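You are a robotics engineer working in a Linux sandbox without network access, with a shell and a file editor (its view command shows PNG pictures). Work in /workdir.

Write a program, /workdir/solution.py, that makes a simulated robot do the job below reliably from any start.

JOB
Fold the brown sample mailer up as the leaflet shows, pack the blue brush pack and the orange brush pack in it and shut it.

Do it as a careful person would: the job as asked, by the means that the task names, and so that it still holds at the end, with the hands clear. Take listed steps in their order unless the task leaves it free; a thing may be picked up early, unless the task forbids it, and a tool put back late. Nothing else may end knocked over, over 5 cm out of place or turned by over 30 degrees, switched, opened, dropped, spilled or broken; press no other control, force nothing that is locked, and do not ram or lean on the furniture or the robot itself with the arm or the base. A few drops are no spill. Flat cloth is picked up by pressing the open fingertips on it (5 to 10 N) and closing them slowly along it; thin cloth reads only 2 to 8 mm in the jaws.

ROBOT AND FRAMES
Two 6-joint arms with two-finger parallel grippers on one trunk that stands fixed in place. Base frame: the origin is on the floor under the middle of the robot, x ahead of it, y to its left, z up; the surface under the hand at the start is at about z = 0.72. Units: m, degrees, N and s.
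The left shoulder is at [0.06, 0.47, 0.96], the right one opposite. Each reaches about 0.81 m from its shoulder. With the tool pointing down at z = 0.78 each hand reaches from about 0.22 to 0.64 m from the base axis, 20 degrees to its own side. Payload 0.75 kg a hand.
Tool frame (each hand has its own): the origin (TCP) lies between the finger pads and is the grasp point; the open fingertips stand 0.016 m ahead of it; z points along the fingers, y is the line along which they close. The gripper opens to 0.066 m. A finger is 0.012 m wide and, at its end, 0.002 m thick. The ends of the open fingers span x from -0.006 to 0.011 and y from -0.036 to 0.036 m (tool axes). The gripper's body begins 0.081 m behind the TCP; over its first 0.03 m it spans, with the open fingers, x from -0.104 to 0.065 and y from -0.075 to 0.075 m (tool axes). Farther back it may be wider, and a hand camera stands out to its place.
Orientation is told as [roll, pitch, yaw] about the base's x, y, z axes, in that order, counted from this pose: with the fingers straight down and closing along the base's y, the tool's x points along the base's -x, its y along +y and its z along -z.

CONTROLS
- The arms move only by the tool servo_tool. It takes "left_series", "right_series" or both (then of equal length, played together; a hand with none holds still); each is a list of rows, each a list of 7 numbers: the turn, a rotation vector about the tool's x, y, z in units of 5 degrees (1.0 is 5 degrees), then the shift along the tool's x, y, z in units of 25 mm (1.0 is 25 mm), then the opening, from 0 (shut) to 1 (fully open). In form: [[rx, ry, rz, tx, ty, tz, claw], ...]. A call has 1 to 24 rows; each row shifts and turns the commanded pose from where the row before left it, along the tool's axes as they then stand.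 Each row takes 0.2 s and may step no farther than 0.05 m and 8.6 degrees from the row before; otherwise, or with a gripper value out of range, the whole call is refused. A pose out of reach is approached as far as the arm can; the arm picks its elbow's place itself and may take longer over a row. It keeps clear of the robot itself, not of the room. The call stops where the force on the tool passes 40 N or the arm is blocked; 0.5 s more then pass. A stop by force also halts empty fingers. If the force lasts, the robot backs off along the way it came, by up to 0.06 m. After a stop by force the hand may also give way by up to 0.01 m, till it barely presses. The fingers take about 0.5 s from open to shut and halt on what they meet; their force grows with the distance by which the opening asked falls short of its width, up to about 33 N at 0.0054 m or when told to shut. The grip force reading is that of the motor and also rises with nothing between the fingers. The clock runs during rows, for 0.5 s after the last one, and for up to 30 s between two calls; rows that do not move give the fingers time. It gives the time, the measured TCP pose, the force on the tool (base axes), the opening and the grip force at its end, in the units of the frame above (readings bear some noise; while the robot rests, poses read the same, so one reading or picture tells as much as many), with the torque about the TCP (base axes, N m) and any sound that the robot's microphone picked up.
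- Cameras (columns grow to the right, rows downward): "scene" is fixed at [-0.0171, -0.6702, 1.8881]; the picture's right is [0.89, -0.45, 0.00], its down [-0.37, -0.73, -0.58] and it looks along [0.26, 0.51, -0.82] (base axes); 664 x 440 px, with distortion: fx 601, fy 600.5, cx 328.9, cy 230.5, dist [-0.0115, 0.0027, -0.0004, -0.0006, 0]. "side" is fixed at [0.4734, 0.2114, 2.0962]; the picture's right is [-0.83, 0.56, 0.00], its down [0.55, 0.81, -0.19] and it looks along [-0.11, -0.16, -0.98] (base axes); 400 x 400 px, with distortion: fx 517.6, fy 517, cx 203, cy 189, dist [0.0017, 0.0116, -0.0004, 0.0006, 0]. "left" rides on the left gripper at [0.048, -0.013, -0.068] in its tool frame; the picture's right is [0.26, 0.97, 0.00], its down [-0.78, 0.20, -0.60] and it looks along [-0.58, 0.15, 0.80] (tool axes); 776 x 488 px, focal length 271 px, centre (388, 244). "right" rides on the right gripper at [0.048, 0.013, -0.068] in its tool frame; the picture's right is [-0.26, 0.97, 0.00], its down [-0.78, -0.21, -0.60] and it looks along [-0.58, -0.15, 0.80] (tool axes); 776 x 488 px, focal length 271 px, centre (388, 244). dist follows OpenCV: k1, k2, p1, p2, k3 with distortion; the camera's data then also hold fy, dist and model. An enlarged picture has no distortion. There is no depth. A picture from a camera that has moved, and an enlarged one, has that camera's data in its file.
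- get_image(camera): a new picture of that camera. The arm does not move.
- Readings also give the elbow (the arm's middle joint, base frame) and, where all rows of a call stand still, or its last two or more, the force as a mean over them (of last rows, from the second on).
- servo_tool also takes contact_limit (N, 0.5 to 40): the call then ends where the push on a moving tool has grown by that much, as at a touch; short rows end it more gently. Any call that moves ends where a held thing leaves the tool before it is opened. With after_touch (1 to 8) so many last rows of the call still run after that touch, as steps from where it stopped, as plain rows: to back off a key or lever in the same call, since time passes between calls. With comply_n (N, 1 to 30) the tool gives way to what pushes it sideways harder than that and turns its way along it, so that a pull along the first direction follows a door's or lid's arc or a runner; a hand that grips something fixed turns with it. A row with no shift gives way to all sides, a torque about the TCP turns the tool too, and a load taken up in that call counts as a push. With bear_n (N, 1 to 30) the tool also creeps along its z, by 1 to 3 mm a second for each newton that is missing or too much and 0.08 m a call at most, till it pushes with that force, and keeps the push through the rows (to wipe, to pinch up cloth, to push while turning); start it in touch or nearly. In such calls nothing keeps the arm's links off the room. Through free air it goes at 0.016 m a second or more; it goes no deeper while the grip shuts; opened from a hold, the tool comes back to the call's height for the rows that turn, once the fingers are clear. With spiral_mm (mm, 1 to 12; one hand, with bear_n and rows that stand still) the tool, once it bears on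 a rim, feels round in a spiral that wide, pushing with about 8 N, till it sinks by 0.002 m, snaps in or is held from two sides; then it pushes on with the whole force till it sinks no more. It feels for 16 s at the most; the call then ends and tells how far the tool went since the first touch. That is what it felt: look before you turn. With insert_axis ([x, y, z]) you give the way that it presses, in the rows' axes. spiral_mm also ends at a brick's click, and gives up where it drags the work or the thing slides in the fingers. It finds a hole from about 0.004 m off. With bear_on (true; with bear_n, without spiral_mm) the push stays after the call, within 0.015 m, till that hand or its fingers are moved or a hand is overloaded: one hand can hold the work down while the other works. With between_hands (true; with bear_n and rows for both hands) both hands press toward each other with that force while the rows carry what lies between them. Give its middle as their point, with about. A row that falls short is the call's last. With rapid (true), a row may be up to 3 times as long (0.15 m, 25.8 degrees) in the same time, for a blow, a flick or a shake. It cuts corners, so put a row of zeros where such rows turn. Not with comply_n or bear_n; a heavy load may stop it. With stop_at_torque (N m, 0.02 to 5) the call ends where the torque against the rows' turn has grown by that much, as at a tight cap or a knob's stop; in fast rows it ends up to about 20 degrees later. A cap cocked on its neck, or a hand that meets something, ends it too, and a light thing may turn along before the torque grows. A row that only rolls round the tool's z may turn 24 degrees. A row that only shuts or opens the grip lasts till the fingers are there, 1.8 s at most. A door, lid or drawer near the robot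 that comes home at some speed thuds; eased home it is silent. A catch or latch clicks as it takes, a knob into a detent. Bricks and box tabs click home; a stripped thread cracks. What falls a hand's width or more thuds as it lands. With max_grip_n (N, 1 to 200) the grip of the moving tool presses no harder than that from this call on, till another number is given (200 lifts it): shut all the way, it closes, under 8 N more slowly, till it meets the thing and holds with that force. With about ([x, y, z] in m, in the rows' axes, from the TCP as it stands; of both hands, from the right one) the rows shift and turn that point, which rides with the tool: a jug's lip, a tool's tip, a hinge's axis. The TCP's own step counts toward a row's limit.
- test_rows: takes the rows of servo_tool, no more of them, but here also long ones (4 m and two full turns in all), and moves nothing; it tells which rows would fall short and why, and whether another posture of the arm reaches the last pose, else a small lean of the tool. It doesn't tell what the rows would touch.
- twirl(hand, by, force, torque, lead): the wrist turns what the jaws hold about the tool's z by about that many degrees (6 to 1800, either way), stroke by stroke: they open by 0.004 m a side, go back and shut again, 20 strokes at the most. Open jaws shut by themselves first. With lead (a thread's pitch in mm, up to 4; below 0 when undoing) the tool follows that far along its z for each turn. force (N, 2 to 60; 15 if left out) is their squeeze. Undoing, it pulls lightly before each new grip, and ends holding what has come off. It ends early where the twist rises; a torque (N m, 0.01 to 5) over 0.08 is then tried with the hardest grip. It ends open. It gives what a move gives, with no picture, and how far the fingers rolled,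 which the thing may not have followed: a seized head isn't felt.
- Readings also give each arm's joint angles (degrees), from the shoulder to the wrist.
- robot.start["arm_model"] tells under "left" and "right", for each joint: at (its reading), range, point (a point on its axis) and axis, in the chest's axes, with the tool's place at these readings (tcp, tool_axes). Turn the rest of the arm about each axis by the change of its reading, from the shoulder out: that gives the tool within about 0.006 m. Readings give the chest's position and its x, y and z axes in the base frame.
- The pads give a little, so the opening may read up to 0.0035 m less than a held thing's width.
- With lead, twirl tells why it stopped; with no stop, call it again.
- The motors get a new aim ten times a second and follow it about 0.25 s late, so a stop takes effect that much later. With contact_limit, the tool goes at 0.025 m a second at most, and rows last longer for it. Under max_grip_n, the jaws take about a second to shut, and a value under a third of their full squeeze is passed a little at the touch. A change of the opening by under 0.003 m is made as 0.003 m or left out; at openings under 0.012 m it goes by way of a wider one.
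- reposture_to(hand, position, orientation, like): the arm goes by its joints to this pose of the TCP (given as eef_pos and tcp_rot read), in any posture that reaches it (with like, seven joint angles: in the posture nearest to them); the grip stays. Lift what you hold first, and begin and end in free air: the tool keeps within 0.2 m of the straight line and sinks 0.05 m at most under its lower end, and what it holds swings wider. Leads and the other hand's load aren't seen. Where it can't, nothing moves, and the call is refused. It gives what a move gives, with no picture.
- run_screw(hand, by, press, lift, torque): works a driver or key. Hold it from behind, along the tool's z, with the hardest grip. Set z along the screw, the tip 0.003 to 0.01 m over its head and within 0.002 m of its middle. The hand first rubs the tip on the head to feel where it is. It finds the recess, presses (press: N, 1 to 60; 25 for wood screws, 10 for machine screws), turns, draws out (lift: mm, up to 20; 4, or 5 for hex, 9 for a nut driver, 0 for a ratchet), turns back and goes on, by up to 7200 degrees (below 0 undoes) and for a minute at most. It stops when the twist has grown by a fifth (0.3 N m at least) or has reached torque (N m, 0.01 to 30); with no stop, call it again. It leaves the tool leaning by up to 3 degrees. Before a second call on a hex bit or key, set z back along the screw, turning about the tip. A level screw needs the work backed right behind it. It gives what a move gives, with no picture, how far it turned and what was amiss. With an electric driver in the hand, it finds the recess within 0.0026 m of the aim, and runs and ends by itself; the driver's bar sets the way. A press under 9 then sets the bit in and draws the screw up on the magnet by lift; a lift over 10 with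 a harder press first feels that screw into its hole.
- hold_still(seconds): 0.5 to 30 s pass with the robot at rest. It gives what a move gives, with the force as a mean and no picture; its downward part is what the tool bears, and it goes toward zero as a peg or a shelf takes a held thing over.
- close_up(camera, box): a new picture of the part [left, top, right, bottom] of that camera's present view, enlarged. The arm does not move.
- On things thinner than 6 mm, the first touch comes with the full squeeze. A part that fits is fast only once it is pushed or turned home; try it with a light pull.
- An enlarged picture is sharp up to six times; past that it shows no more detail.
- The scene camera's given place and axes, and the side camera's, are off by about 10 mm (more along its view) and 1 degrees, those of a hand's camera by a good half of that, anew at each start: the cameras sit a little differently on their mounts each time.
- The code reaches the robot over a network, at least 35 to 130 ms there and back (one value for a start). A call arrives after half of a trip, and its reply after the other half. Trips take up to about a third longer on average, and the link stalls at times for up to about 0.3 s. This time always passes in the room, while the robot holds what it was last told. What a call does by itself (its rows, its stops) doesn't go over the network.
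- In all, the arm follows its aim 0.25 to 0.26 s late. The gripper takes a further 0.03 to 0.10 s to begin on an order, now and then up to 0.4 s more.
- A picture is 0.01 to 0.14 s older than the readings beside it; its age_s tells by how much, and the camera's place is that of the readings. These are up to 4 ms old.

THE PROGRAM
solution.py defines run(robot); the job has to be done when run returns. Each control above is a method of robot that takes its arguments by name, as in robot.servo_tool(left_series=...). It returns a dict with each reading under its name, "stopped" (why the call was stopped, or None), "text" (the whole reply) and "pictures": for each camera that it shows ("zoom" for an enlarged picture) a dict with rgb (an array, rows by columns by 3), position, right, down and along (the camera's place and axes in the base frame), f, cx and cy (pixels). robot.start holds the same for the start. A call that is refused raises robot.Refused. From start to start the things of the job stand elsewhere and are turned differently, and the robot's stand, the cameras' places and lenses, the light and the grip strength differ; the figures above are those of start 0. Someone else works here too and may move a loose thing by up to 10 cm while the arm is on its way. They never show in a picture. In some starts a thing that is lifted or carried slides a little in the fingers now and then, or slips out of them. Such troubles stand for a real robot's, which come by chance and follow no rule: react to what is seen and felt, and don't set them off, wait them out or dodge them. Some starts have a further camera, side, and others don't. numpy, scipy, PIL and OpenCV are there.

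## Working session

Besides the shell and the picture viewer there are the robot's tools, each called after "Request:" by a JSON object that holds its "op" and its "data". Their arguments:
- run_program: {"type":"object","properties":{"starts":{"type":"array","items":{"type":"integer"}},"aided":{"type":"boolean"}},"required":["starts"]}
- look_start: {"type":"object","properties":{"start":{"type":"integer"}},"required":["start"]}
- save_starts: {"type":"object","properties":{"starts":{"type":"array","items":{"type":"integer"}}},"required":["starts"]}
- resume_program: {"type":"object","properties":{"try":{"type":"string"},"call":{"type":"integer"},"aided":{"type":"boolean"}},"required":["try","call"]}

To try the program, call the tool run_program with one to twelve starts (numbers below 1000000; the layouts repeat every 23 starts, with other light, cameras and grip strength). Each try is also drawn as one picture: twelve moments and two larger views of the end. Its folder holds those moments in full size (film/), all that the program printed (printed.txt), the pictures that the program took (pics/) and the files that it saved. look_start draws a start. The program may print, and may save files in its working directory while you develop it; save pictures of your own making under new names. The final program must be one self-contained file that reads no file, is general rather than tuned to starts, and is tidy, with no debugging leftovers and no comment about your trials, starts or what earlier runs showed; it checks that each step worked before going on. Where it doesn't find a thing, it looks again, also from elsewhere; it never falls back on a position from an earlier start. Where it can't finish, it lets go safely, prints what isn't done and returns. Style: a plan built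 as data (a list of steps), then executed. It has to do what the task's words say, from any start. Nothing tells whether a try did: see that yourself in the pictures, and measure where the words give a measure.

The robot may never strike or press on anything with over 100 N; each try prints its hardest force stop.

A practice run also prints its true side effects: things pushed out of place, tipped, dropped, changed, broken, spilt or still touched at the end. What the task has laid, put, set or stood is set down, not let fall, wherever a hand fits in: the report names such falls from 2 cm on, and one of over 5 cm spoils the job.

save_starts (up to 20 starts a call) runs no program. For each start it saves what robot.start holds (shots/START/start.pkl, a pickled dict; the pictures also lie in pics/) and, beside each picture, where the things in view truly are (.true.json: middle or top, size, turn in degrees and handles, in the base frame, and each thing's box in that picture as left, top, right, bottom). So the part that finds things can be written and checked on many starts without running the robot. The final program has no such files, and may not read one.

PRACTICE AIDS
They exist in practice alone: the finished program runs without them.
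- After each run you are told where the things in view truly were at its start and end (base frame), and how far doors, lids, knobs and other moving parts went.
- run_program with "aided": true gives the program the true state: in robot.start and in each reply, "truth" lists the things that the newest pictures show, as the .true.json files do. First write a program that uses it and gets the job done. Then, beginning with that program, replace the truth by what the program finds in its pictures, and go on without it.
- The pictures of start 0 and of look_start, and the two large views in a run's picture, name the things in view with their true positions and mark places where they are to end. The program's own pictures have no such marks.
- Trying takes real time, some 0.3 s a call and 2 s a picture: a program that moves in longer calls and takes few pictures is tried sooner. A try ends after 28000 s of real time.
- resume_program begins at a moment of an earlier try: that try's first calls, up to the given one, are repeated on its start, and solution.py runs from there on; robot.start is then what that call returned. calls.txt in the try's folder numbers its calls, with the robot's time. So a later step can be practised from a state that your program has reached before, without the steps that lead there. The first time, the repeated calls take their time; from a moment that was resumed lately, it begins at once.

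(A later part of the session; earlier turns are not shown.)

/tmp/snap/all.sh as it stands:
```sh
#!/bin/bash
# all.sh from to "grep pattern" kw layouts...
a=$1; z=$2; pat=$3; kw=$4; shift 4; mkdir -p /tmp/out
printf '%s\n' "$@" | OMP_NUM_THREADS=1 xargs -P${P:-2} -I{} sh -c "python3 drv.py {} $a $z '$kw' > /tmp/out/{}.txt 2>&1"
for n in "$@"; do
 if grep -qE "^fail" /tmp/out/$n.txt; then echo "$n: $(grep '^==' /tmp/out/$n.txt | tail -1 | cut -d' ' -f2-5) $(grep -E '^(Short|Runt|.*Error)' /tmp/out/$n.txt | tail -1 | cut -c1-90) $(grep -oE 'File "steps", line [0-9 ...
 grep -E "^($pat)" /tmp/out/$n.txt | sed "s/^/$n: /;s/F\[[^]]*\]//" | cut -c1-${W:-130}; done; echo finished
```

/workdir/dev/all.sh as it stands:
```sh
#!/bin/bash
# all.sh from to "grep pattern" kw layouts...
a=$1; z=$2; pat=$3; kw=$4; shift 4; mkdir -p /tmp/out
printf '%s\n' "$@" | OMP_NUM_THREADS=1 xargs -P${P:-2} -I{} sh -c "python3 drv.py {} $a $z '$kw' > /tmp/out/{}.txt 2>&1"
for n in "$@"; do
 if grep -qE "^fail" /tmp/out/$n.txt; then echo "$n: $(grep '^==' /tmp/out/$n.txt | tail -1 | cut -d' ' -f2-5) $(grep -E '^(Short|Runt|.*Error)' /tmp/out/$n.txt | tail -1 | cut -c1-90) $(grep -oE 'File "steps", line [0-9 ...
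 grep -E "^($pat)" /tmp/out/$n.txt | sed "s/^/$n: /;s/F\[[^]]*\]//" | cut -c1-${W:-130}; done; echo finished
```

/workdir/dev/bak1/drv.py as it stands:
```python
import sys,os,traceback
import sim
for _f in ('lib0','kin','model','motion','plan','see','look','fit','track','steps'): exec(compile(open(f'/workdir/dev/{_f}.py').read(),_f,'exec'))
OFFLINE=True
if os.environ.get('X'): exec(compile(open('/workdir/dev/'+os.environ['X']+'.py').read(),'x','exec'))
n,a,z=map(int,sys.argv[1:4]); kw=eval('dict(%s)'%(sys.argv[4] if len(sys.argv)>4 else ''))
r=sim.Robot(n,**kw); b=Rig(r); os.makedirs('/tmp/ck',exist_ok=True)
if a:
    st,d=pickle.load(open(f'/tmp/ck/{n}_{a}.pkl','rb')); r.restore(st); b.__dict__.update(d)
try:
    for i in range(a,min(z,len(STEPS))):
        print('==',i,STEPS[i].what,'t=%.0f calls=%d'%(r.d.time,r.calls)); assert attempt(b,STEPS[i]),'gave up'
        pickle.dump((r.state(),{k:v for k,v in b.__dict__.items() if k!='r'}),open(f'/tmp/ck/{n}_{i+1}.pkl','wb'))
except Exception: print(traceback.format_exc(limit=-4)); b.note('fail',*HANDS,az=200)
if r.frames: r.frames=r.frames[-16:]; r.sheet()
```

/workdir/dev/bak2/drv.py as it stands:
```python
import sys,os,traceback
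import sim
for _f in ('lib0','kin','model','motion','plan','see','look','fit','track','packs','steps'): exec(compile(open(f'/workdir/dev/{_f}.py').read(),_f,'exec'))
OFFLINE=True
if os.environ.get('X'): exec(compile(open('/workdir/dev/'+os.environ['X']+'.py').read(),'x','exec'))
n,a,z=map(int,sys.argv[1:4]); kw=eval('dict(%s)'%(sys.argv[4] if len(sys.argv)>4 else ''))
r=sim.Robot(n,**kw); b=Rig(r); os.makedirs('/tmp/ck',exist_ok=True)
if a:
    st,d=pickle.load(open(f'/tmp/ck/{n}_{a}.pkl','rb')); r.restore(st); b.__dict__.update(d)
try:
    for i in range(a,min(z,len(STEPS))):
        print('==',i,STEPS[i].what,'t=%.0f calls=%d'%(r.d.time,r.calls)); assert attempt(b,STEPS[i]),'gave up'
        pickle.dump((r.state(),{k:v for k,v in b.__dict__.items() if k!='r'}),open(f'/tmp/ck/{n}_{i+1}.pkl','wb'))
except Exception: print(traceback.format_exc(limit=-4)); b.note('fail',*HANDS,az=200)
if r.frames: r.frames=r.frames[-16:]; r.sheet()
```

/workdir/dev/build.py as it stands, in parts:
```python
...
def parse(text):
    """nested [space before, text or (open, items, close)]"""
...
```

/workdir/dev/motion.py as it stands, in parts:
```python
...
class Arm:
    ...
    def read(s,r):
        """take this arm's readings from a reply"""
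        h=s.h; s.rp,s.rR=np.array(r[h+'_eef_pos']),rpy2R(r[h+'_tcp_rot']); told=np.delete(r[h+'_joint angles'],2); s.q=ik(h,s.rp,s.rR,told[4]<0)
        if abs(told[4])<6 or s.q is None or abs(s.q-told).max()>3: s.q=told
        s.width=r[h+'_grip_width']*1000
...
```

```bash
cd /workdir/dev; for n in 4 18; do grep -E "^==" /tmp/out/$n.txt | tail -n 2; tail -n 2 /tmp/out/$n.txt | cut -c1-200; done
(NOSAVE=1 X=tp TP="0.30,0.08,18" OMP_NUM_THREADS=1 python3 drv.py 4 7 11 "mu_f=0.9,mu_c=0.7,mu_t=0.6" > /tmp/tp1.txt 2>&1 &
NOSAVE=1 X=tp TP="0.295,0.05,22" OMP_NUM_THREADS=1 python3 drv.py 4 8 11 "mu_f=0.9,mu_c=0.7,mu_t=0.6" > /tmp/tp2.txt 2>&1; wait); for f in /tmp/tp1.txt /tmp/tp2.txt; do echo; grep -E "^(==|teleported|  stopped|   Short|  not yet|carried|fail|   place|.*Error)" $f | cut -c1-170; done
```

```text
== 22 fold the left wing t=672 calls=314 real 176
== 23 shut the lid t=713 calls=333 real 190
shut l[-42  45 127] F[0 0 0] w66 lid=91 tuck=88 |m [10 -1] -2 t0 L.tipp>lid:8
later l[-53  44 127] F[0 0 0] w66  |m [0 0] 0 t0 
== 22 fold the left wing t=663 calls=316 real 174
== 23 shut the lid t=704 calls=335 real 185
shut l[-42  45 127] F[0 0 0] w66 back=91 lid=91 tuck=88 |m [10 -1] -2 t0 L.tipp>lid:10
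later l[-53  44 127] F[0 0 0] w66  |m [0 0] 0 t0 

== 7 turn the left back ear in t=226 calls=108 real 0
teleported [ 0.3538  0.1219 -0.0897] [ 0.3546  0.1225 -0.1001]
   place [ 0.355  0.12  -6.   ] spare [30. 19. 17. 11.]
   place [ 0.355  0.12  -6.   ] spare [30. 19. 17. 11.]
carried to [ 0.355  0.12  -6.   ] l[63 59 75] F[ 0 -1  0] w3 back=73 lid=7 bearL=5 topR=-0 |m [-10  -1] -0 t0 L.tipp>lid:26 L.tipm>lid:27 L.finm>bearL:1
   place [ 0.355  0.12  -6.   ] spare [30. 19. 17. 11.]
== 8 turn the left front ear in t=301 calls=147 real 25
== 9 shift the mailer for its right side t=338 calls=164 real 36
   place [0.355 0.12  0.   ] spare [25. 23. 23. 30.]
carried to [0.355 0.12  0.   ] l[-54  58  44] F[-5 10 24] w5 front=92 lid=0 |m [-10  -2] -5 t0 L.tipp>front:29 L.tipm>front:27
== 10 turn the right front ear in t=355 calls=175 real 42

== 8 turn the left front ear in t=269 calls=128 real 0
teleported [ 0.3549  0.1209 -0.1051] [ 0.3546  0.1225 -0.1001]
   place [ 0.355  0.12  -6.   ] spare [30. 19. 17. 11.]
   place [ 0.355  0.12  -6.   ] spare [30. 19. 17. 11.]
carried to [ 0.355  0.12  -6.   ] l[66 72 77] F[0 0 1] w3 front=73 back=71 lid=8 |m [-8 -1] -0 t0 L.tipp>lid:22 L.tipm>lid:18 L.rail>wingL:10 L.tipp>wingL:22 L.tipm>wingL
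== 9 shift the mailer for its right side t=336 calls=164 real 21
   place [0.355 0.12  0.   ] spare [25. 23. 23. 30.]
carried to [0.355 0.12  0.   ] l[-55  59  44] F[-6 10 26] w4 front=89 topR=-0 |m [-8 -1] -5 t0 L.tipp>front:26 L.tipm>front:24
== 10 turn the right front ear in t=356 calls=175 real 27
```

```bash
cd /workdir/dev; NOSAVE=1 ./all.sh 5 11 "  stopped|   Short|  not yet" "mu_f=0.9,mu_c=0.7,mu_t=0.6" 0 2 7 10 13 21; for n in 0 2 7 10 13 21; do echo "-- $n"; grep -E "wing[LR]:" /tmp/out/$n.txt | sed 's/F\[[^]]*\]//' | cut -c1-200; grep -E "^ear done" /tmp/out/$n.txt | sed 's/F\[[^]]*\]//' | cut -c1-120; done
```

```text
finished
-- 0
ear done r[  15 -140  110]  w0 bearR=93 |m [0 0] 0 t0 L.tipp>lid:23 L.tipm>lid:22 L.finm>bearL:0 R.tipm>bearR:4
ear done l[ 15 140 110]  w0 bearL=91 |m [ 0 -1] -0 t0 R.tipp>lid:23 R.tipm>lid:23 L.tipp>bearL:2 L.finp>bearL:1
ear done l[-15 140 110]  w0 fearL=92 |m [0 0] 0 t0 R.tipp>front:24 R.tipm>front:24 L.tipp>fearL:4
ear done r[ -15 -140  110]  w0 fearR=89 |m [-1  0] -0 t0 L.tipp>front:25 L.tipm>front:24 R.tipm>fearR:3
-- 2
ear in r[ 38 -58  30]  w0 front=72 back=75 lid=5 bearR=154 wingR=1 |m [0 0] 0 t0 L.tipp>lid:29 L.tipm>lid:31 R.tipp>bearR:4 R.rail>wingR:4 R.finm>bearR:2 R.tipm>bearR:3
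ear done r[  15 -140  110]  w0 bearR=91 |m [0 0] 0 t0 L.tipp>lid:23 L.tipm>lid:22 R.tipm>bearR:3
ear done l[ 15 140 110]  w0 bearL=91 |m [ 0 -1] -0 t0 R.tipp>lid:23 R.tipm>lid:24 L.tipp>bearL:2 L.finp>bearL:2
ear done l[-15 140 110]  w0 fearL=92 |m [0 0] -0 t0 R.tipp>front:23 R.tipm>front:24 L.tipp>fearL:3
ear done r[ -15 -140  110]  w0 fearR=89 |m [0 1] 0 t0 L.tipp>front:24 L.tipm>front:23 R.tipm>fearR:3
-- 7
lid gripped r[ 71 -60  78]  w3 back=75 lid=2 bearL=8 |m [-1  4] -0 t0 R.rail>wingR:8 R.tipp>lid:18 R.tipm>lid:16 R.tipp>wingR:5 R.tipm>wingR:9
start l[ 84 158  47]  w0 back=79 |m [0 0] -0 t0 R.tipp>lid:19 R.tipm>lid:22 R.rail>wingR:25 R.tipp>wingR:7 R.tipm>wingR:8
ear in l[38 60 29]  w0 back=77 lid=3 bearL=153 |m [ 0 -1] -0 t0 R.tipp>lid:23 R.tipm>lid:18 R.rail>wingR:29 R.tipp>wingR:4 R.tipm>wingR:10 L.tipm>bearL:7 L.tipp>bearL:4
ear done l[ 15 140 109]  w0 back=76 lid=4 bearL=91 |m [-1 -1] -0 t0 R.tipp>lid:20 R.tipm>lid:19 R.rail>wingR:25 R.tipp>wingR:6 R.tipm>wingR:8 L.tipp>bearL:2 L.finp>bearL:1
front gripped r[-54 -55  45]  w3 front=88 lid=-0 |m [-1  0] 0 t0 R.rail>wingR:0 R.tipm>front:23 R.tipp>front:22
ear done r[  15 -140  110]  w0 bearR=92 |m [ 0 -1] 0 t0 L.tipp>lid:23 L.tipm>lid:23 R.tipm>bearR:4 L.finm>bearL:0
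ear done l[ 15 140 109]  w0 back=76 lid=4 bearL=91 |m [-1 -1] -0 t0 R.tipp>lid:20 R.tipm>lid:19 R.rail>wingR:25 R.tipp>w
ear done l[-15 140 110]  w0 fearL=92 |m [0 0] 0 t0 R.tipp>front:24 R.tipm>front:24 L.tipp>fearL:2
ear done r[ -15 -140  110]  w0 fearR=89 |m [-1  0] -0 t0 L.tipp>front:25 L.tipm>front:24 R.tipm>fearR:2
-- 10
ear done r[  15 -140  110]  w0 bearR=93 |m [ 0 -1] 0 t0 L.tipp>lid:24 L.tipm>lid:23 R.tipm>bearR:4 L.finm>bearL:0
ear done l[ 15 140 109]  w0 back=78 bearL=91 |m [ 0 -1] -0 t0 R.tipp>lid:24 R.tipm>lid:23 L.tipp>bearL:4 L.finp>bearL:1
ear done l[-15 140 110]  w0 fearL=92 |m [0 0] -0 t0 R.tipp>front:24 R.tipm>front:24 L.tipp>fearL:2
ear done r[ -15 -140  110]  w0 fearR=89 |m [-1  0] -0 t0 L.tipp>front:25 L.tipm>front:24 R.tipm>fearR:3
-- 13
ear done r[  15 -140  110]  w0 bearR=93 |m [ 0 -1] 0 t0 L.tipp>lid:24 L.tipm>lid:23 L.finm>bearL:0 R.tipm>bearR:4
ear done l[ 15 140 109]  w0 bearL=91 |m [ 0 -1] -0 t0 R.tipp>lid:24 R.tipm>lid:23 L.tipp>bearL:2 L.finp>bearL:2
ear done l[-15 140 110]  w0 fearL=92 |m [0 0] 0 t0 R.tipp>front:24 R.tipm>front:24 L.tipp>fearL:2
ear done r[ -15 -140  110]  w0 fearR=89 |m [-1  0] -0 t0 L.tipp>front:25 L.tipm>front:24 R.tipm>fearR:3
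-- 21
lid gripped r[ 70 -60  79]  w3 back=75 lid=2 bearL=8 |m [-1  4] -0 t0 R.rail>wingR:7 R.tipp>lid:18 R.tipm>lid:15 R.tipp>wingR:6 R.tipm>wingR:8
start l[ 84 158  48]  w0 back=79 |m [0 0] -0 t0 R.tipp>lid:20 R.tipm>lid:21 R.rail>wingR:24 R.tipp>wingR:14 R.tipm>wingR:8
ear in l[38 60 30]  w0 back=76 lid=4 bearL=153 |m [-1 -1] -0 t0 R.tipp>lid:20 R.tipm>lid:23 R.rail>wingR:23 R.tipp>wingR:7 R.tipm>wingR:7 L.tipm>bearL:9 L.tipp>bearL:3
ear done l[ 15 140 110]  w0 back=75 lid=5 bearL=91 |m [-1 -1] -0 t0 R.tipp>lid:19 R.tipm>lid:22 R.rail>wingR:24 R.tipp>wingR:14 R.tipm>wingR:9 L.tipp>bearL:2 L.finp>bearL:1
front gripped r[-54 -55  47]  w3 front=88 back=76 lid=-0 |m [-1  0] -0 t0 R.rail>wingR:2 R.tipm>front:23 R.tipp>front:22
ear done r[  15 -140  110]  w0 bearR=93 |m [0 0] -0 t0 L.tipp>lid:23 L.tipm>lid:22 L.finm>bearL:0 R.tipm>bearR:2
ear done l[ 15 140 110]  w0 back=75 lid=5 bearL=91 |m [-1 -1] -0 t0 R.tipp>lid:19 R.tipm>lid:22 R.rail>wingR:24 R.tipp>w
ear done l[-15 140 110]  w0 fearL=92 |m [0 0] 0 t0 R.tipp>front:23 R.tipm>front:24 L.tipp>fearL:2
ear done r[ -15 -140  110]  w0 fearR=89 |m [-1  0] -0 t0 L.tipp>front:25 L.tipm>front:24 R.tipm>fearR:2
```

```bash
cd /workdir/dev; grep -nE "^==|lid gripped|cost|steer" /tmp/out/7.txt | cut -c1-220 | head -20; sed -n 1,80p plan.py | cut -c1-330
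```

```text
1:== 5 bring the mailer near t=184 calls=90 real 0
4:   steer 14 (89,90,-7) (89,88,-7)
5:lid gripped l[63 60 80] F[0 0 0] w3 back=82 |m [0 0] 0 t0 R.tipp>innerR:6 R.tipm>innerR:11 L.tipp>lid:23 L.tipm>lid:22 L.finm>bearL:0
9:== 6 turn the right back ear in t=200 calls=101 real 9
10:   steer 15 (56,-115,56) (56,-115,91) (32,-158,155) (32,-158,155) (32,-158,155) (24,-166,138)
14:== 7 turn the left back ear in t=220 calls=108 real 17
17:   steer 46 (73,-86,53) (73,-87,60)
19:lid gripped r[ 71 -60  78] F[ 0 -1  1] w3 back=75 lid=2 bearL=8 |m [-1  4] -0 t0 R.rail>wingR:8 R.tipp>lid:18 R.tipm>lid:16 R.tipp>wingR:5 R.tipm>wingR:9
20:   steer 11 (56,115,-134) (48,125,-128) (40,126,-141) (24,166,-158) (24,166,159) (24,166,-179)
25:== 8 turn the left front ear in t=262 calls=129 real 35
26:   steer 1 (20,-95,-89) (20,-95,-89)
28:   steer 9 (32,90,145) (40,90,164) (48,94,-179) (48,94,-165) (48,94,-165) (48,94,-165)
32:== 9 shift the mailer for its right side t=299 calls=146 real 47
33:   steer 8 (20,95,89) (25,53,96)
38:== 10 turn the right front ear in t=316 calls=157 real 53
39:   steer 12 (64,-80,100) (56,-86,105) (48,-94,131) (56,-86,156) (40,-90,-164) (40,-90,-164)
## Choosing the hands' poses
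# For each panel, how far (mm) a point of the flat blank lies outside it.
OUTSIDE=np.array([distance_transform_edt(m==0) for m in MASKS],np.float32)
def edges(*spans,step=14):
    """points along the edges of a box"""
    G=np.stack(np.meshgrid(*[np.linspace(a,b,max(2,int((b-a)/step)+1)) for a,b in spans],indexing='ij'),-1); k=np.zeros(G.shape[:3],int)
    k[[0,-1]]+=1; k[:,[0,-1]]+=1; k[:,:,[0,-1]]+=1; return G[k>=2]
def hand_points(h,width=0):
    """points on the surface of a hand, the fingers first (mm, tool frame)"""
    y=-13*SIDE[h]; P=[edges((-30,30),(-76,76),(-100,-70)),edges((-104,-30),(-24,24),(-135,-81)),edges((30,66),(y-14,y+14),(-95,-72)),edges((-30,30),(-40,40),(-280,-130),step=30)]
    for t in np.arange(78,21,-8):
        x0,x1,y=[np.interp(t,[0,20,56,66],v) for v in ((-1,-9,-24,-28),(9,16,30,34),(2,10.6,26,26))]; P.insert(0,[(x,s*(y+width/2),16-t) for x in (x0,4,x1) for s in (1,-1)])
    return np.vstack(P)
def clearance(P,angles,pushed=(),nearest=24,spare=5):
    """how far sets of points (mm, mailer frame) keep from the raised panels, and how deep they reach through the pushed one"""
    Rs,ts=panel_frames(angles); d=P[...,2].copy(); through=np.zeros(len(P))
    for n,R,t,out in zip(NAMES,Rs,ts*1000,OUTSIDE):
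        if R[2,2]>0.99 and t[2]<8 and n not in pushed: continue
        q=(P-t)@R; u=q[...,:2]+[130,240]; c=np.clip(u,0,[419,479]); beside=out[c[...,0].astype(int),c[...,1].astype(int)]+np.abs(u-c).sum(-1)
        if n in pushed: through=np.maximum(through,np.where((beside<2)&(q[...,2]<12),q[...,2]+2,0).max(1))
        else:
            d=np.minimum(d,np.hypot(beside,q[...,2])+np.where(np.arange(P.shape[1])<nearest,spare,0))
            depth=np.where(beside<1,q[...,2],0)[:,nearest:]; through=np.maximum(through,np.minimum(depth.max(1),-depth.min(1)))
    return d.min(-1),np.maximum(through,0)
def heights(b,P):
    """how high points (mm, mailer frame) lie above the table, or above the packs on the tray"""
    q=(P@b.M.T/1000+b.c-[*b.tray[:2],0])@ex([0,0,b.tray[2]])
    return P[...,2]-24*(abs(q[...,:2])<[0.09,0.1]).all(-1)
def edge_gap(p,R,angles,panels=NAMES):
    """how far the cut edges of these panels keep from the body of hands at these poses (mm, mailer frame)"""
    Rs,ts=panel_frames(angles); E=(np.einsum('nij,nj->ni',Rs[S_PANEL],S_POINT)+ts[S_PANEL])[(S_HINGE<0)&np.isin(S_PANEL,[NAMES.index(n) for n in panels])][::2]*1000; q=(E[E[:,2]>12]-p[:,None])@R
    return np.min([np.linalg.norm(np.maximum(abs(q-middle)-half,0),axis=-1).min(1,initial=99) for middle,half in (((0,0,-85),(30,76,15)),((48,0,-84),(18,27,12)),((-67,0,-108),(37,24,27)),((0,0,-190),(30,40,90)))],axis=0)
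def ikv(h,p,R,flip):
    """joint angles for rows of poses"""
    sg=SIDE[h]; w=p-HAND*R[:,:,2]-[.06,.47*sg,.96]
    az=np.arctan2(w[:,1],w[:,0]); r=np.hypot(w[:,0],w[:,1]); c=(r*r+w[:,2]**2-UP*UP-FORE*FORE)/(2*UP*FORE); e=np.arccos(np.clip(c,-1,1)); a=np.arctan2(r,w[:,2])-np.arctan2(FORE*np.sin(e),UP+FORE*np.cos(e))
    Q=Rot.from_euler('ZY',np.stack([az,a+e],1)).as_matrix().transpose(0,2,1)@R
    q6=np.arccos(np.clip(Q[:,2,2],-1,1)); q5=np.arctan2(Q[:,1,2],Q[:,0,2]); q7=np.arctan2(Q[:,2,1],-Q[:,2,0])
    if flip: q5,q6,q7=q5-np.copysign(np.pi,q5),-q6,q7-np.copysign(np.pi,q7)
    return np.degrees(np.stack([-sg*az,a,e,-sg*q5,q6,-q7*sg],1))+[0,-BEND,BEND,0,0,0]
# The corners of a gripper's body and of the wrist behind it (m, tool frame).
BODY=np.array([(x,y,-70) for x in (-30,30) for y in (-76,76)]+[(-104,y,-85) for y in (-24,24)]+[(66,y,-72) for y in (-27,27)]+[(x,y,z) for x in (-35,35) for y in (-40,40) for z in (-130,-220)])/1000
def room(b,h,p,R):
    """joint angles for poses, in both postures of the wrist, and how many degrees they have to spare"""
    q=np.vstack([ikv(h,p,R,flip) for flip in (False,True)])-b.arm[h].cal[:6]; p,R=fkv(h,q)[:2]; B=p[:,None]+BODY@R.transpose(0,2,1)
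    return q,np.minimum.reduce([(q-LOW).min(1),(HIGH-q).min(1),600*np.maximum(B[...,0]-0.179,B[...,2]-0.855).min(1)])
def room_near(b,h,p,R,near):
    """the same, in whichever posture lies nearer to given joint angles"""
    q,spare=room(b,h,p,R); own=np.arange(len(q)); other=np.roll(own,len(p)); k=np.where(np.abs(q-near).sum(1)<np.abs(q[other]-near).sum(1),own,other)
    return q[k],spare[k]
def tilted(t,az):
    """a turn that tilts the vertical by t degrees toward an azimuth"""
    return ex(np.radians(t)*np.array([-sin(az),cos(az),0]))
# Attitudes of a hand that points more or less downward.
ATTITUDES=np.array([tilted(t,az)@attitude(UPWARD,np.array([cos(r),sin(r),0])) for t in range(0,66,8) for az in np.linspace(0,360,int(30*sin(t))+1,endpoint=False) for r in range(0,360,20)])
def steer(b,h,stations,keep=600,rigid=False,holding=False,turn=50):
    """for each station (poses, opening, angles, pushed panel, dislike) pick the pose that keeps the hand clear and the joints free"""
    p,R=b.arm[OTHER[h]].goal; other=cKDTree(((p-b.c)*1000+hand_points(OTHER[h],b.arm[OTHER[h]].claw)@R.T)@b.M); trail=[]
    for p,R,width,angles,pushed,dislike in stations:
        q,spare=room(b,h,p,R)
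        if len(trail) in (0,len(stations)-1) and not holding: spare=np.min([spare]+[room_near(b,h,p+UPWARD*up-R[:,:,2]*0.033,R,q)[1] for up in (0,0.07)],axis=0)
        q,spare,i=q[spare>0],spare[spare>0],np.nonzero(spare>0)[0]%len(p)
        if not len(i): raise NoWay('no way for the %s hand'%h)
        each,k=np.unique(i,return_inverse=True); at,axes=(p[each]-b.c)@b.M*1000,b.M.T@R[each]; P=at[:,None]+hand_points(h,width)@axes.transpose(0,2,1)
        angles={**b.ang,**angles}; gap,through=clearance(P,angles,pushed); apart=other.query(P[:,::3],distance_upper_bound=60)[0].min(1)
        for sway in angles.get('sway',(0,)): gap=np.minimum(gap,edge_gap(at,axes,{**angles,'back':angles['back']+sway}))
        cost=(np.maximum(14-gap,0)/3)**2+(through/2)**2+(np.maximum(14-heights(b,P[:,24:]).min(1),0)/1.2)**2+(np.maximum(30-apart,0)/4)**2
        cost=cost[k]+(np.maximum(12-spare,0)/4)**2+(dislike+np.zeros(len(p)))[i]
        if trail:
            links=total[:,None]+(((last[:,None]-q[None]).astype(np.float32)/20)**2).sum(-1)+1e3*(faced.reshape(-1,9)@R[i].reshape(-1,9).T<1+2*cos(turn)-1e-3)+1e4*(rigid*(trail[-1][0][:,None]!=i)|(abs(last[:,None,3]-q[:,3])>turn+70))
            came=links.argmin(0); cost=cost+links.min(0)
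        else: came=i*0; cost=cost+(((b.arm[h].qg-q)/(3 if holding else 150))**2).sum(-1)
        best=np.argsort(cost)[:keep]; total,last,faced=cost[best],q[best],R[i[best]]; trail.append((i[best],came[best],last))
    if total[0]>1e4: raise NoWay('no way for the %s hand'%h)
    j=0; way=[]
    for (i,came,q),st in zip(trail[::-1],stations[::-1]): way.insert(0,(st[0][i[j]],st[1][i[j]],st[2],q[j])); j=came[j]
    b.steered(h,stations,way,total[0])
    return way
def poke(b,P,angles,pushed,dislike=0):
    """a station for the shut fingertips at P, in any attitude"""
```

```bash
cd /workdir/dev; cat > old44.py <<'EOF'
_lid_grip=lid_grip
def lid_grip(b,h,back,Y,width,most=41): return _lid_grip(b,h,back,Y,44 if width==66 else width,most)
EOF
NOSAVE=1 X=old44 ./all.sh 5 8 "  stopped|   Short|  not yet" "mu_f=0.9,mu_c=0.7,mu_t=0.6" 7 21; for n in 7 21; do sed -n '/^== 7/,$p' /tmp/out/$n.txt | cut -c1-220; done; grep -n "def beside" -A5 steps.py; grep -n "def carried" -A6 plan.py; grep -n "wing" model.py | cut -c1-300
```

```text
finished
== 7 turn the left back ear in t=219 calls=109 real 16
   place [ 0.355  0.12  -6.   ] spare [30. 19. 17. 11.]
   route 0 start gap 0.023 lack 0.000
   steer 46 (73,-86,53) (73,-87,60)
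   travel right 4 5 [79. inf 53. 67. inf 31.]
lid gripped r[ 71 -60  79] F[ 0 -1  1] w3 back=75 lid=2 bearL=8 |m [-1  4] 0 t0 R.rail>wingR:4 R.tipp>lid:20 R.tipm>lid:17 R.tipp>wingR:9 R.tipm>wingR:9
   steer 11 (56,115,-134) (48,125,-128) (40,126,-141) (24,166,-158) (24,166,159) (24,166,-179)
   travel left 3 0 [338.  inf 342.  74.  inf  25.]
start l[ 84 158  47] F[0 0 0] w0 back=78 |m [0 0] -0 t0 R.tipp>lid:20 R.tipm>lid:23 R.rail>wingR:14 R.tipp>wingR:13 R.tipm>wingR:9
ear in l[37 60 29] F[-1  2  1] w0 back=77 lid=3 bearL=153 |m [ 0 -1] -0 t0 R.tipp>lid:22 R.tipm>lid:21 R.rail>wingR:14 R.tipp>wingR:12 R.tipm>wingR:18 L.tipm>bearL:8 L.tipp>bearL:5
ear done l[ 15 140 109] F[0 0 0] w0 bearL=91 |m [-1 -1] -0 t0 R.tipp>lid:19 R.tipm>lid:18 R.rail>wingR:20 R.tipp>wingR:15 R.tipm>wingR:9 L.tipp>bearL:4 L.finp>bearL:1
== 7 turn the left back ear in t=263 calls=134 real 16
   place [ 0.35   0.13  -9.001] spare [30. 19. 12. 12.]
   route 0 start gap 0.021 lack 0.000
   steer 46 (73,-86,53) (73,-87,60)
   travel right 4 7 [59. inf 48. 67. inf 31.]
lid gripped r[ 70 -60  78] F[ 0 -1  1] w3 back=75 lid=2 bearL=8 |m [-1  4] -0 t0 R.rail>wingR:2 R.tipp>lid:17 R.tipm>lid:16 R.tipp>wingR:5 R.tipm>wingR:8
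   steer 11 (56,115,-134) (56,130,-115) (40,126,-141) (24,166,-158) (24,166,159) (24,-166,158)
   travel left 3 1 [334.  inf 330.  74.  inf  25.]
start l[ 84 158  48] F[0 0 0] w0 back=79 |m [0 0] -0 t0 R.tipp>lid:19 R.tipm>lid:21 R.rail>wingR:20 R.tipp>wingR:15 R.tipm>wingR:8
ear in l[38 60 31] F[-1  2  2] w0 back=78 lid=3 bearL=154 |m [ 0 -1] -0 t0 R.tipp>lid:20 R.tipm>lid:17 R.rail>wingR:21 R.tipp>wingR:4 R.tipm>wingR:9 L.tipm>bearL:7 L.tipp>bearL:3
ear done l[ 15 140 110] F[0 0 0] w0 back=76 lid=4 bearL=91 |m [ 0 -1] -0 t0 R.tipp>lid:22 R.tipm>lid:19 R.rail>wingR:24 R.tipp>wingR:6 R.tipm>wingR:9 L.tipp>bearL:2
433:def beside(b,h,panel,A,P,width,finger,leans,best,pushed=()):
434-    """a station for a hand that comes from the side with its jaws across a panel of the lid"""
435-    s=SIDE[h]; options=[(t,m) for t in leans for m in (1,-1)]; turn=panel_frames(A)[0][NAMES.index(panel)]
436-    ways=[b.tip(P,turn@(sin(t),s*cos(t),0),turn@(m*cos(t),-m*s*sin(t),0),width,None if finger is None else turn@(0,0,finger)) for t,m in options]
437-    return np.array([w[0] for w in ways]),np.array([w[1] for w in ways]),width,A,pushed,np.array([((t-best)/20)**2 for t,m in options])
438-def fold_tuck(b,h):
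90:def carried(b,station,route):
91-    """the stations that one becomes as the mailer follows a route"""
92-    p,R=station[:2]
93-    return [(c+(p-b.c)@b.M@M.T,M@b.M.T@R,0,dict.fromkeys(HINGES,0),(),0) for M,c in map(turned,route)]
18:        add('wing','lid',82,[(117.5,82),(118.5,91),(122,101),(128,111),(136,119.5),(147,128.5),(160,137),(189.3,137),(209,82)])
```

```bash
cd /workdir/dev; python3 build.py; cp ../solution.py final_064.py; mkdir -p bak8; cp lib0.py kin.py model.py motion.py plan.py see.py look.py fit.py track.py packs.py steps.py main.py bak8/; diff final_062.py final_064.py; python3 -c "import ast;ast.parse(open('/workdir/solution.py').read())"
```

```text
unused set() set() set()
3440 lines; 0 too long
405c405
<         self.holder = self.load = self.target = None
---
>         self.holder = self.load = self.target = self.place = None
408c408
<         self.attempt = 0
---
>         self.attempt = self.deeper = 0
436c436
<                 raise Short(str(why))
---
>                 raise NoWay(str(why))
681,682c681,682
< def edge_gap(p, R, angles):
<     """How far the cut edges keep from the body of hands at these poses (mm, mailer frame)."""
---
> def edge_gap(p, R, angles, panels=NAMES):
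>     """How far the cut edges of these panels keep from the body of hands at these poses (mm, mailer frame)."""
684c684,686
<     E = (np.einsum('nij,nj->ni', Rs[EDGE_PANEL], EDGE_POINT) + ts[EDGE_PANEL])[EDGE_HINGE < 0][::2] * 1000
---
>     E = (np.einsum('nij,nj->ni', Rs[EDGE_PANEL], EDGE_POINT) + ts[EDGE_PANEL])[
>         (EDGE_HINGE < 0) & np.isin(EDGE_PANEL, [NAMES.index(n) for n in panels])
>     ][::2] * 1000
2019a2022,2026
> def strayed(rig):
>     """Whether the mailer was seen far from where it was last slid to."""
>     return rig.place is not None and (abs(pose_of(rig) - rig.place) > [0.035, 0.055, 13 * RAD]).any()
> 
> 
2442c2449,2455
<         [front_grip(rig, hand, np.clip(2 * out + 18, 30, 66), max(0, out - 25)), grip, borne(grip), *later, grip],
---
>         [
>             front_grip(rig, hand, np.clip(2 * out + 18, 30 if rig.latched else 48, 66), max(0, out - 25)),
>             grip,
>             borne(grip),
>             *later,
>             grip
>         ],
2471c2484
<         [lid_grip(rig, hand, start, 150, 44), lid_grip(rig, hand, start, 60, 44), grip]
---
>         [lid_grip(rig, hand, start, 150, 66), lid_grip(rig, hand, start, 60, 66), grip]
2553a2567,2568
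>     if take is take_lid and abs(rig.finger(hand, UPWARD)[1]) > 75:
>         raise Short('the jaws hold only a wing')
2631a2647
>     rig.place = pose_of(rig)
2650c2666,2668
<         return poke(rig, P + UPWARD * rise, {panel: a}, [panel])
---
>         station = poke(rig, P + UPWARD * rise, {panel: a}, [panel])
>         wing = edge_gap((station[0] - rig.centre) @ rig.axes * 1000, ATTITUDES, rig.angles, ['wing' + hand[0].upper()])
>         return (*station[:5], (np.maximum(26 - wing, 0) / 4) ** 2)
3036c3054
<     rig.move(hand, way[:1], step=0.015, free=True)
---
>     rig.move(hand, [(way[0][0] - UPWARD * rig.deeper / 1000, *way[0][1:])], step=0.015, free=True)
3039a3058,3059
>     if a.width < 5:
>         rig.deeper = min(rig.deeper + 7, 14)
3383a3404,3410
> 
>     def fetch(holder):
>         rig.place = None
>         hold_by(rig, holder)
>         slide(rig, *slides[-1].args)
>         rig.target = None
> 
3395,3397c3422,3424
<                     hold_by(rig, slides[-1].holder if crowded % 2 else 'left lid')
<                     slide(rig, *slides[-1].args)
<                     rig.target = None
---
>                     fetch(slides[-1].holder if crowded % 2 else 'left lid')
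>             if step.holder and step.act is not slide and strayed(rig):
>                 fetch(slides[-1].holder)
```

Request:
{"op": "run_program", "data": {"starts": [165,156,157,158,159,140,143,148,149,151,153,155]}}

```text
start 165: the program ran to its end; ended at 1285 s after 578 calls; force stops 0; side effects: none; picture: runs/064_start165/film.png
truly, at the start (base frame, m): brown sample mailer middle [0.432, 0.188, 0.721], turned -68.0 degrees; blue brush pack middle [0.53, -0.285, 0.733], turned 123.0 degrees; brown sample mailer inside top [0.436, 0.189, 0.723], turned -68.0 degrees; orange brush pack middle [0.597, -0.241, 0.733], turned 123.0 degrees; brown sample mailer front wall middle [0.355, 0.157, 0.721], turned to 0.0 degrees (shut 90.0, open 0.0); brown sample mailer right inner wall middle [0.504, 0.007, 0.721], turned to -0.0 degrees (shut 90.0, open 0.0); brown sample mailer left front ear middle [0.315, 0.262, 0.721], turned to -0.0 degrees (shut 90.0, open 0.0); black sample tray middle [0.564, -0.263, 0.724], turned 33.0 degrees; brown sample mailer right front ear middle [0.398, 0.053, 0.721], turned to -0.0 degrees (shut 90.0, open 0.0); brown sample mailer left outer wall middle [0.386, 0.304, 0.721], turned to -0.0 degrees (shut 90.0, open 0.0); brown sample mailer right wall top middle [0.491, 0.039, 0.721], turned to -0.0 degrees (shut 90.0, open 0.0); brown sample mailer back wall middle [0.509, 0.218, 0.721], turned to -0.0 degrees (shut 90.0, open 0.0); brown sample mailer left wall top middle [0.373, 0.336, 0.721], turned to -0.0 degrees (shut 90.0, open 0.0); brown sample mailer right outer wall middle [0.478, 0.071, 0.721], turned to -0.0 degrees (shut 90.0, open 0.0); brown sample mailer left back ear middle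 [0.466, 0.322, 0.721], turned to 0.0 degrees (shut 90.0, open 0.0); brown sample mailer left inner wall middle [0.361, 0.368, 0.721], turned to -0.0 degrees (shut 90.0, open 0.0)
truly, at the end (base frame, m): brown sample mailer middle [0.326, 0.157, 0.721], turned -84.0 degrees; blue brush pack middle [0.356, 0.159, 0.732], turned 96.0 degrees; brown sample mailer inside top [0.33, 0.157, 0.723], turned -84.0 degrees; orange brush pack middle [0.318, 0.157, 0.74], turned 96.0 degrees; brown sample mailer left wall top middle [0.316, 0.246, 0.785], turned to 84.1 degrees (shut 90.0, open 0.0); brown sample mailer left outer wall middle [0.316, 0.25, 0.753], turned to 89.6 degrees (shut 90.0, open 0.0); brown sample mailer left lid wing middle [0.319, 0.237, 0.759], turned to 94.4 degrees (shut 90.0, open 0.0); brown sample mailer left front ear middle [0.287, 0.243, 0.752], turned to 89.4 degrees (shut 90.0, open 0.0); brown sample mailer left inner wall middle [0.317, 0.243, 0.755], turned to 95.2 degrees (shut 90.0, open 0.0); brown sample mailer left back ear middle [0.344, 0.249, 0.751], turned to 89.5 degrees (shut 90.0, open 0.0); brown sample mailer lid middle [0.327, 0.157, 0.782], turned to 91.5 degrees (shut 90.0, open 0.0); brown sample mailer front wall middle [0.275, 0.151, 0.753], turned to 89.2 degrees (shut 90.0, open 0.0); brown sample mailer tuck flap middle [0.278, 0.151, 0.752], turned to 88.1 degrees (shut 90.0, open 0.0); brown sample mailer back wall middle [0.377, 0.162, 0.753], turned to 91.2 degrees (shut 90.0, open 0.0); black sample tray middle [0.564, -0.263, 0.724], turned 33.0 degrees
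truly, parts that move: brown sample mailer front wall turns from 90 (shut) to 0 (open) degrees: 0 at the start, 0 to 134.3 on the way, 89.2 at the end; brown sample mailer right inner wall turns from 90 (shut) to 0 (open) degrees: -0 at the start, -0.1 to 111.1 on the way, 94.3 at the end; brown sample mailer left front ear turns from 90 (shut) to 0 (open) degrees: -0 at the start, -1.1 to 161.6 on the way, 89.4 at the end; brown sample mailer right front ear turns from 90 (shut) to 0 (open) degrees: -0 at the start, -1 to 159.4 on the way, 89.4 at the end; brown sample mailer left outer wall turns from 90 (shut) to 0 (open) degrees: -0 at the start, -1.2 to 90.5 on the way, 89.6 at the end; brown sample mailer right wall top turns from 90 (shut) to 0 (open) degrees: -0 at the start, -0.4 to 98.9 on the way, 85 at the end; brown sample mailer back wall turns from 90 (shut) to 0 (open) degrees: -0 at the start, -0 to 148.1 on the way, 91.2 at the end; brown sample mailer left wall top turns from 90 (shut) to 0 (open) degrees: -0 at the start, -0 to 98.7 on the way, 84.1 at the end
find the mailer and the tray
fold the front wall up
lift a back ear
raise the back wall
crease the back wall
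bring the mailer near
turn the right back ear in
turn the left back ear in
turn the left front ear in
shift the mailer for its right side
turn the right front ear in
raise the right outer wall
draw the mailer near
raise the left outer wall
roll the left wall in
roll the right wall in
make room for packing
pack the blue brush pack
push the blue brush pack to the back
pack the orange brush pack
fold the tuck flap
fold the right wing
fold the left wing
shut the lid
The mailer is packed and shut.

start 156: the program ran to its end; ended at 1257 s after 588 calls; force stops 0; side effects: none; picture: runs/064_start156/film.png
truly, at the start (base frame, m): brown sample mailer middle [0.364, 0.235, 0.721], turned -89.0 degrees; blue brush pack middle [0.418, -0.223, 0.733], turned 123.0 degrees; brown sample mailer inside top [0.368, 0.235, 0.723], turned -89.0 degrees; orange brush pack middle [0.484, -0.179, 0.733], turned 123.0 degrees; brown sample mailer back wall middle [0.447, 0.237, 0.721], turned to -0.0 degrees (shut 90.0, open 0.0); brown sample mailer left outer wall middle [0.361, 0.36, 0.721], turned to -0.0 degrees (shut 90.0, open 0.0); brown sample mailer front wall middle [0.281, 0.233, 0.721], turned to 0.0 degrees (shut 90.0, open 0.0); brown sample mailer left back ear middle [0.443, 0.349, 0.721], turned to 0.0 degrees (shut 90.0, open 0.0); brown sample mailer left front ear middle [0.28, 0.346, 0.721], turned to -0.0 degrees (shut 90.0, open 0.0); brown sample mailer left wall top middle [0.361, 0.395, 0.721], turned to -0.0 degrees (shut 90.0, open 0.0); brown sample mailer lid middle [0.528, 0.238, 0.721], turned to -0.0 degrees (shut 90.0, open 0.0); brown sample mailer right back ear middle [0.448, 0.124, 0.721], turned to 0.0 degrees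 (shut 90.0, open 0.0); brown sample mailer right outer wall middle [0.366, 0.11, 0.721], turned to -0.0 degrees (shut 90.0, open 0.0); brown sample mailer left lid wing middle [0.526, 0.343, 0.721], turned to 0.0 degrees (shut 90.0, open 0.0); brown sample mailer right front ear middle [0.284, 0.121, 0.721], turned to -0.0 degrees (shut 90.0, open 0.0); brown sample mailer right inner wall middle [0.368, 0.041, 0.721], turned to -0.0 degrees (shut 90.0, open 0.0)
truly, at the end (base frame, m): brown sample mailer middle [0.347, 0.158, 0.721], turned -84.0 degrees; blue brush pack middle [0.377, 0.16, 0.732], turned 95.0 degrees; brown sample mailer inside top [0.351, 0.158, 0.723], turned -84.0 degrees; orange brush pack middle [0.34, 0.157, 0.74], turned 95.0 degrees; brown sample mailer left wall top middle [0.339, 0.248, 0.785], turned to 83.0 degrees (shut 90.0, open 0.0); brown sample mailer left outer wall middle [0.338, 0.251, 0.753], turned to 89.6 degrees (shut 90.0, open 0.0); brown sample mailer left lid wing middle [0.341, 0.238, 0.759], turned to 95.0 degrees (shut 90.0, open 0.0); brown sample mailer left inner wall middle [0.339, 0.244, 0.755], turned to 96.3 degrees (shut 90.0, open 0.0); brown sample mailer left back ear middle [0.367, 0.25, 0.751], turned to 89.5 degrees (shut 90.0, open 0.0); brown sample mailer left front ear middle [0.31, 0.245, 0.752], turned to 89.5 degrees (shut 90.0, open 0.0); brown sample mailer lid middle [0.348, 0.158, 0.782], turned to 91.5 degrees (shut 90.0, open 0.0); brown sample mailer back wall middle [0.398, 0.163, 0.753], turned to 91.2 degrees (shut 90.0, open 0.0); brown sample mailer front wall middle [0.296, 0.153, 0.753], turned to 89.2 degrees (shut 90.0, open 0.0); brown sample mailer tuck flap middle [0.299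, 0.153, 0.752], turned to 88.1 degrees (shut 90.0, open 0.0); brown sample mailer right wall top middle [0.356, 0.068, 0.785], turned to 82.1 degrees (shut 90.0, open 0.0); blue work t-shirt middle [0.504, 0.703, 0.774], its own corners (two of the hem, then the upper outer ends) [[0.543, 0.782, 0.722], [0.503, 0.738, 0.721], [0.451, 0.787, 0.746], [0.487, 0.78, 0.721]], the middle of its top edge [0.497, 0.687, 0.813], 10% lying open
truly, parts that move: brown sample mailer back wall turns from 90 (shut) to 0 (open) degrees: -0 at the start, -0.1 to 147.4 on the way, 91.2 at the end; brown sample mailer left outer wall turns from 90 (shut) to 0 (open) degrees: -0 at the start, -0.5 to 90.5 on the way, 89.6 at the end; brown sample mailer front wall turns from 90 (shut) to 0 (open) degrees: 0 at the start, 0 to 131 on the way, 89.2 at the end; brown sample mailer left back ear turns from 90 (shut) to 0 (open) degrees: 0 at the start, -27.1 to 158.1 on the way, 89.5 at the end; brown sample mailer left front ear turns from 90 (shut) to 0 (open) degrees: -0 at the start, -0.5 to 164.2 on the way, 89.5 at the end; brown sample mailer left wall top turns from 90 (shut) to 0 (open) degrees: -0 at the start, -0.1 to 98.5 on the way, 83 at the end; brown sample mailer lid turns from 90 (shut) to 0 (open) degrees: -0 at the start, -5.1 to 91.5 on the way, 91.5 at the end; brown sample mailer right back ear turns from 90 (shut) to 0 (open) degrees: 0 at the start, -26.5 to 157.9 on the way, 89.5 at the end
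find the mailer and the tray
fold the front wall up
lift a back ear
raise the back wall
crease the back wall
bring the mailer near
turn the right back ear in
turn the left back ear in
turn the left front ear in
shift the mailer for its right side
turn the right front ear in
raise the right outer wall
draw the mailer near
raise the left outer wall
roll the left wall in
roll the right wall in
make room for packing
pack the blue brush pack
push the blue brush pack to the back
pack the orange brush pack
fold the tuck flap
fold the right wing
fold the left wing
shut the lid
The mailer is packed and shut.

start 157: the program ran to its end; ended at 1268 s after 570 calls; force stops 0; side effects: none; picture: runs/064_start157/film.png
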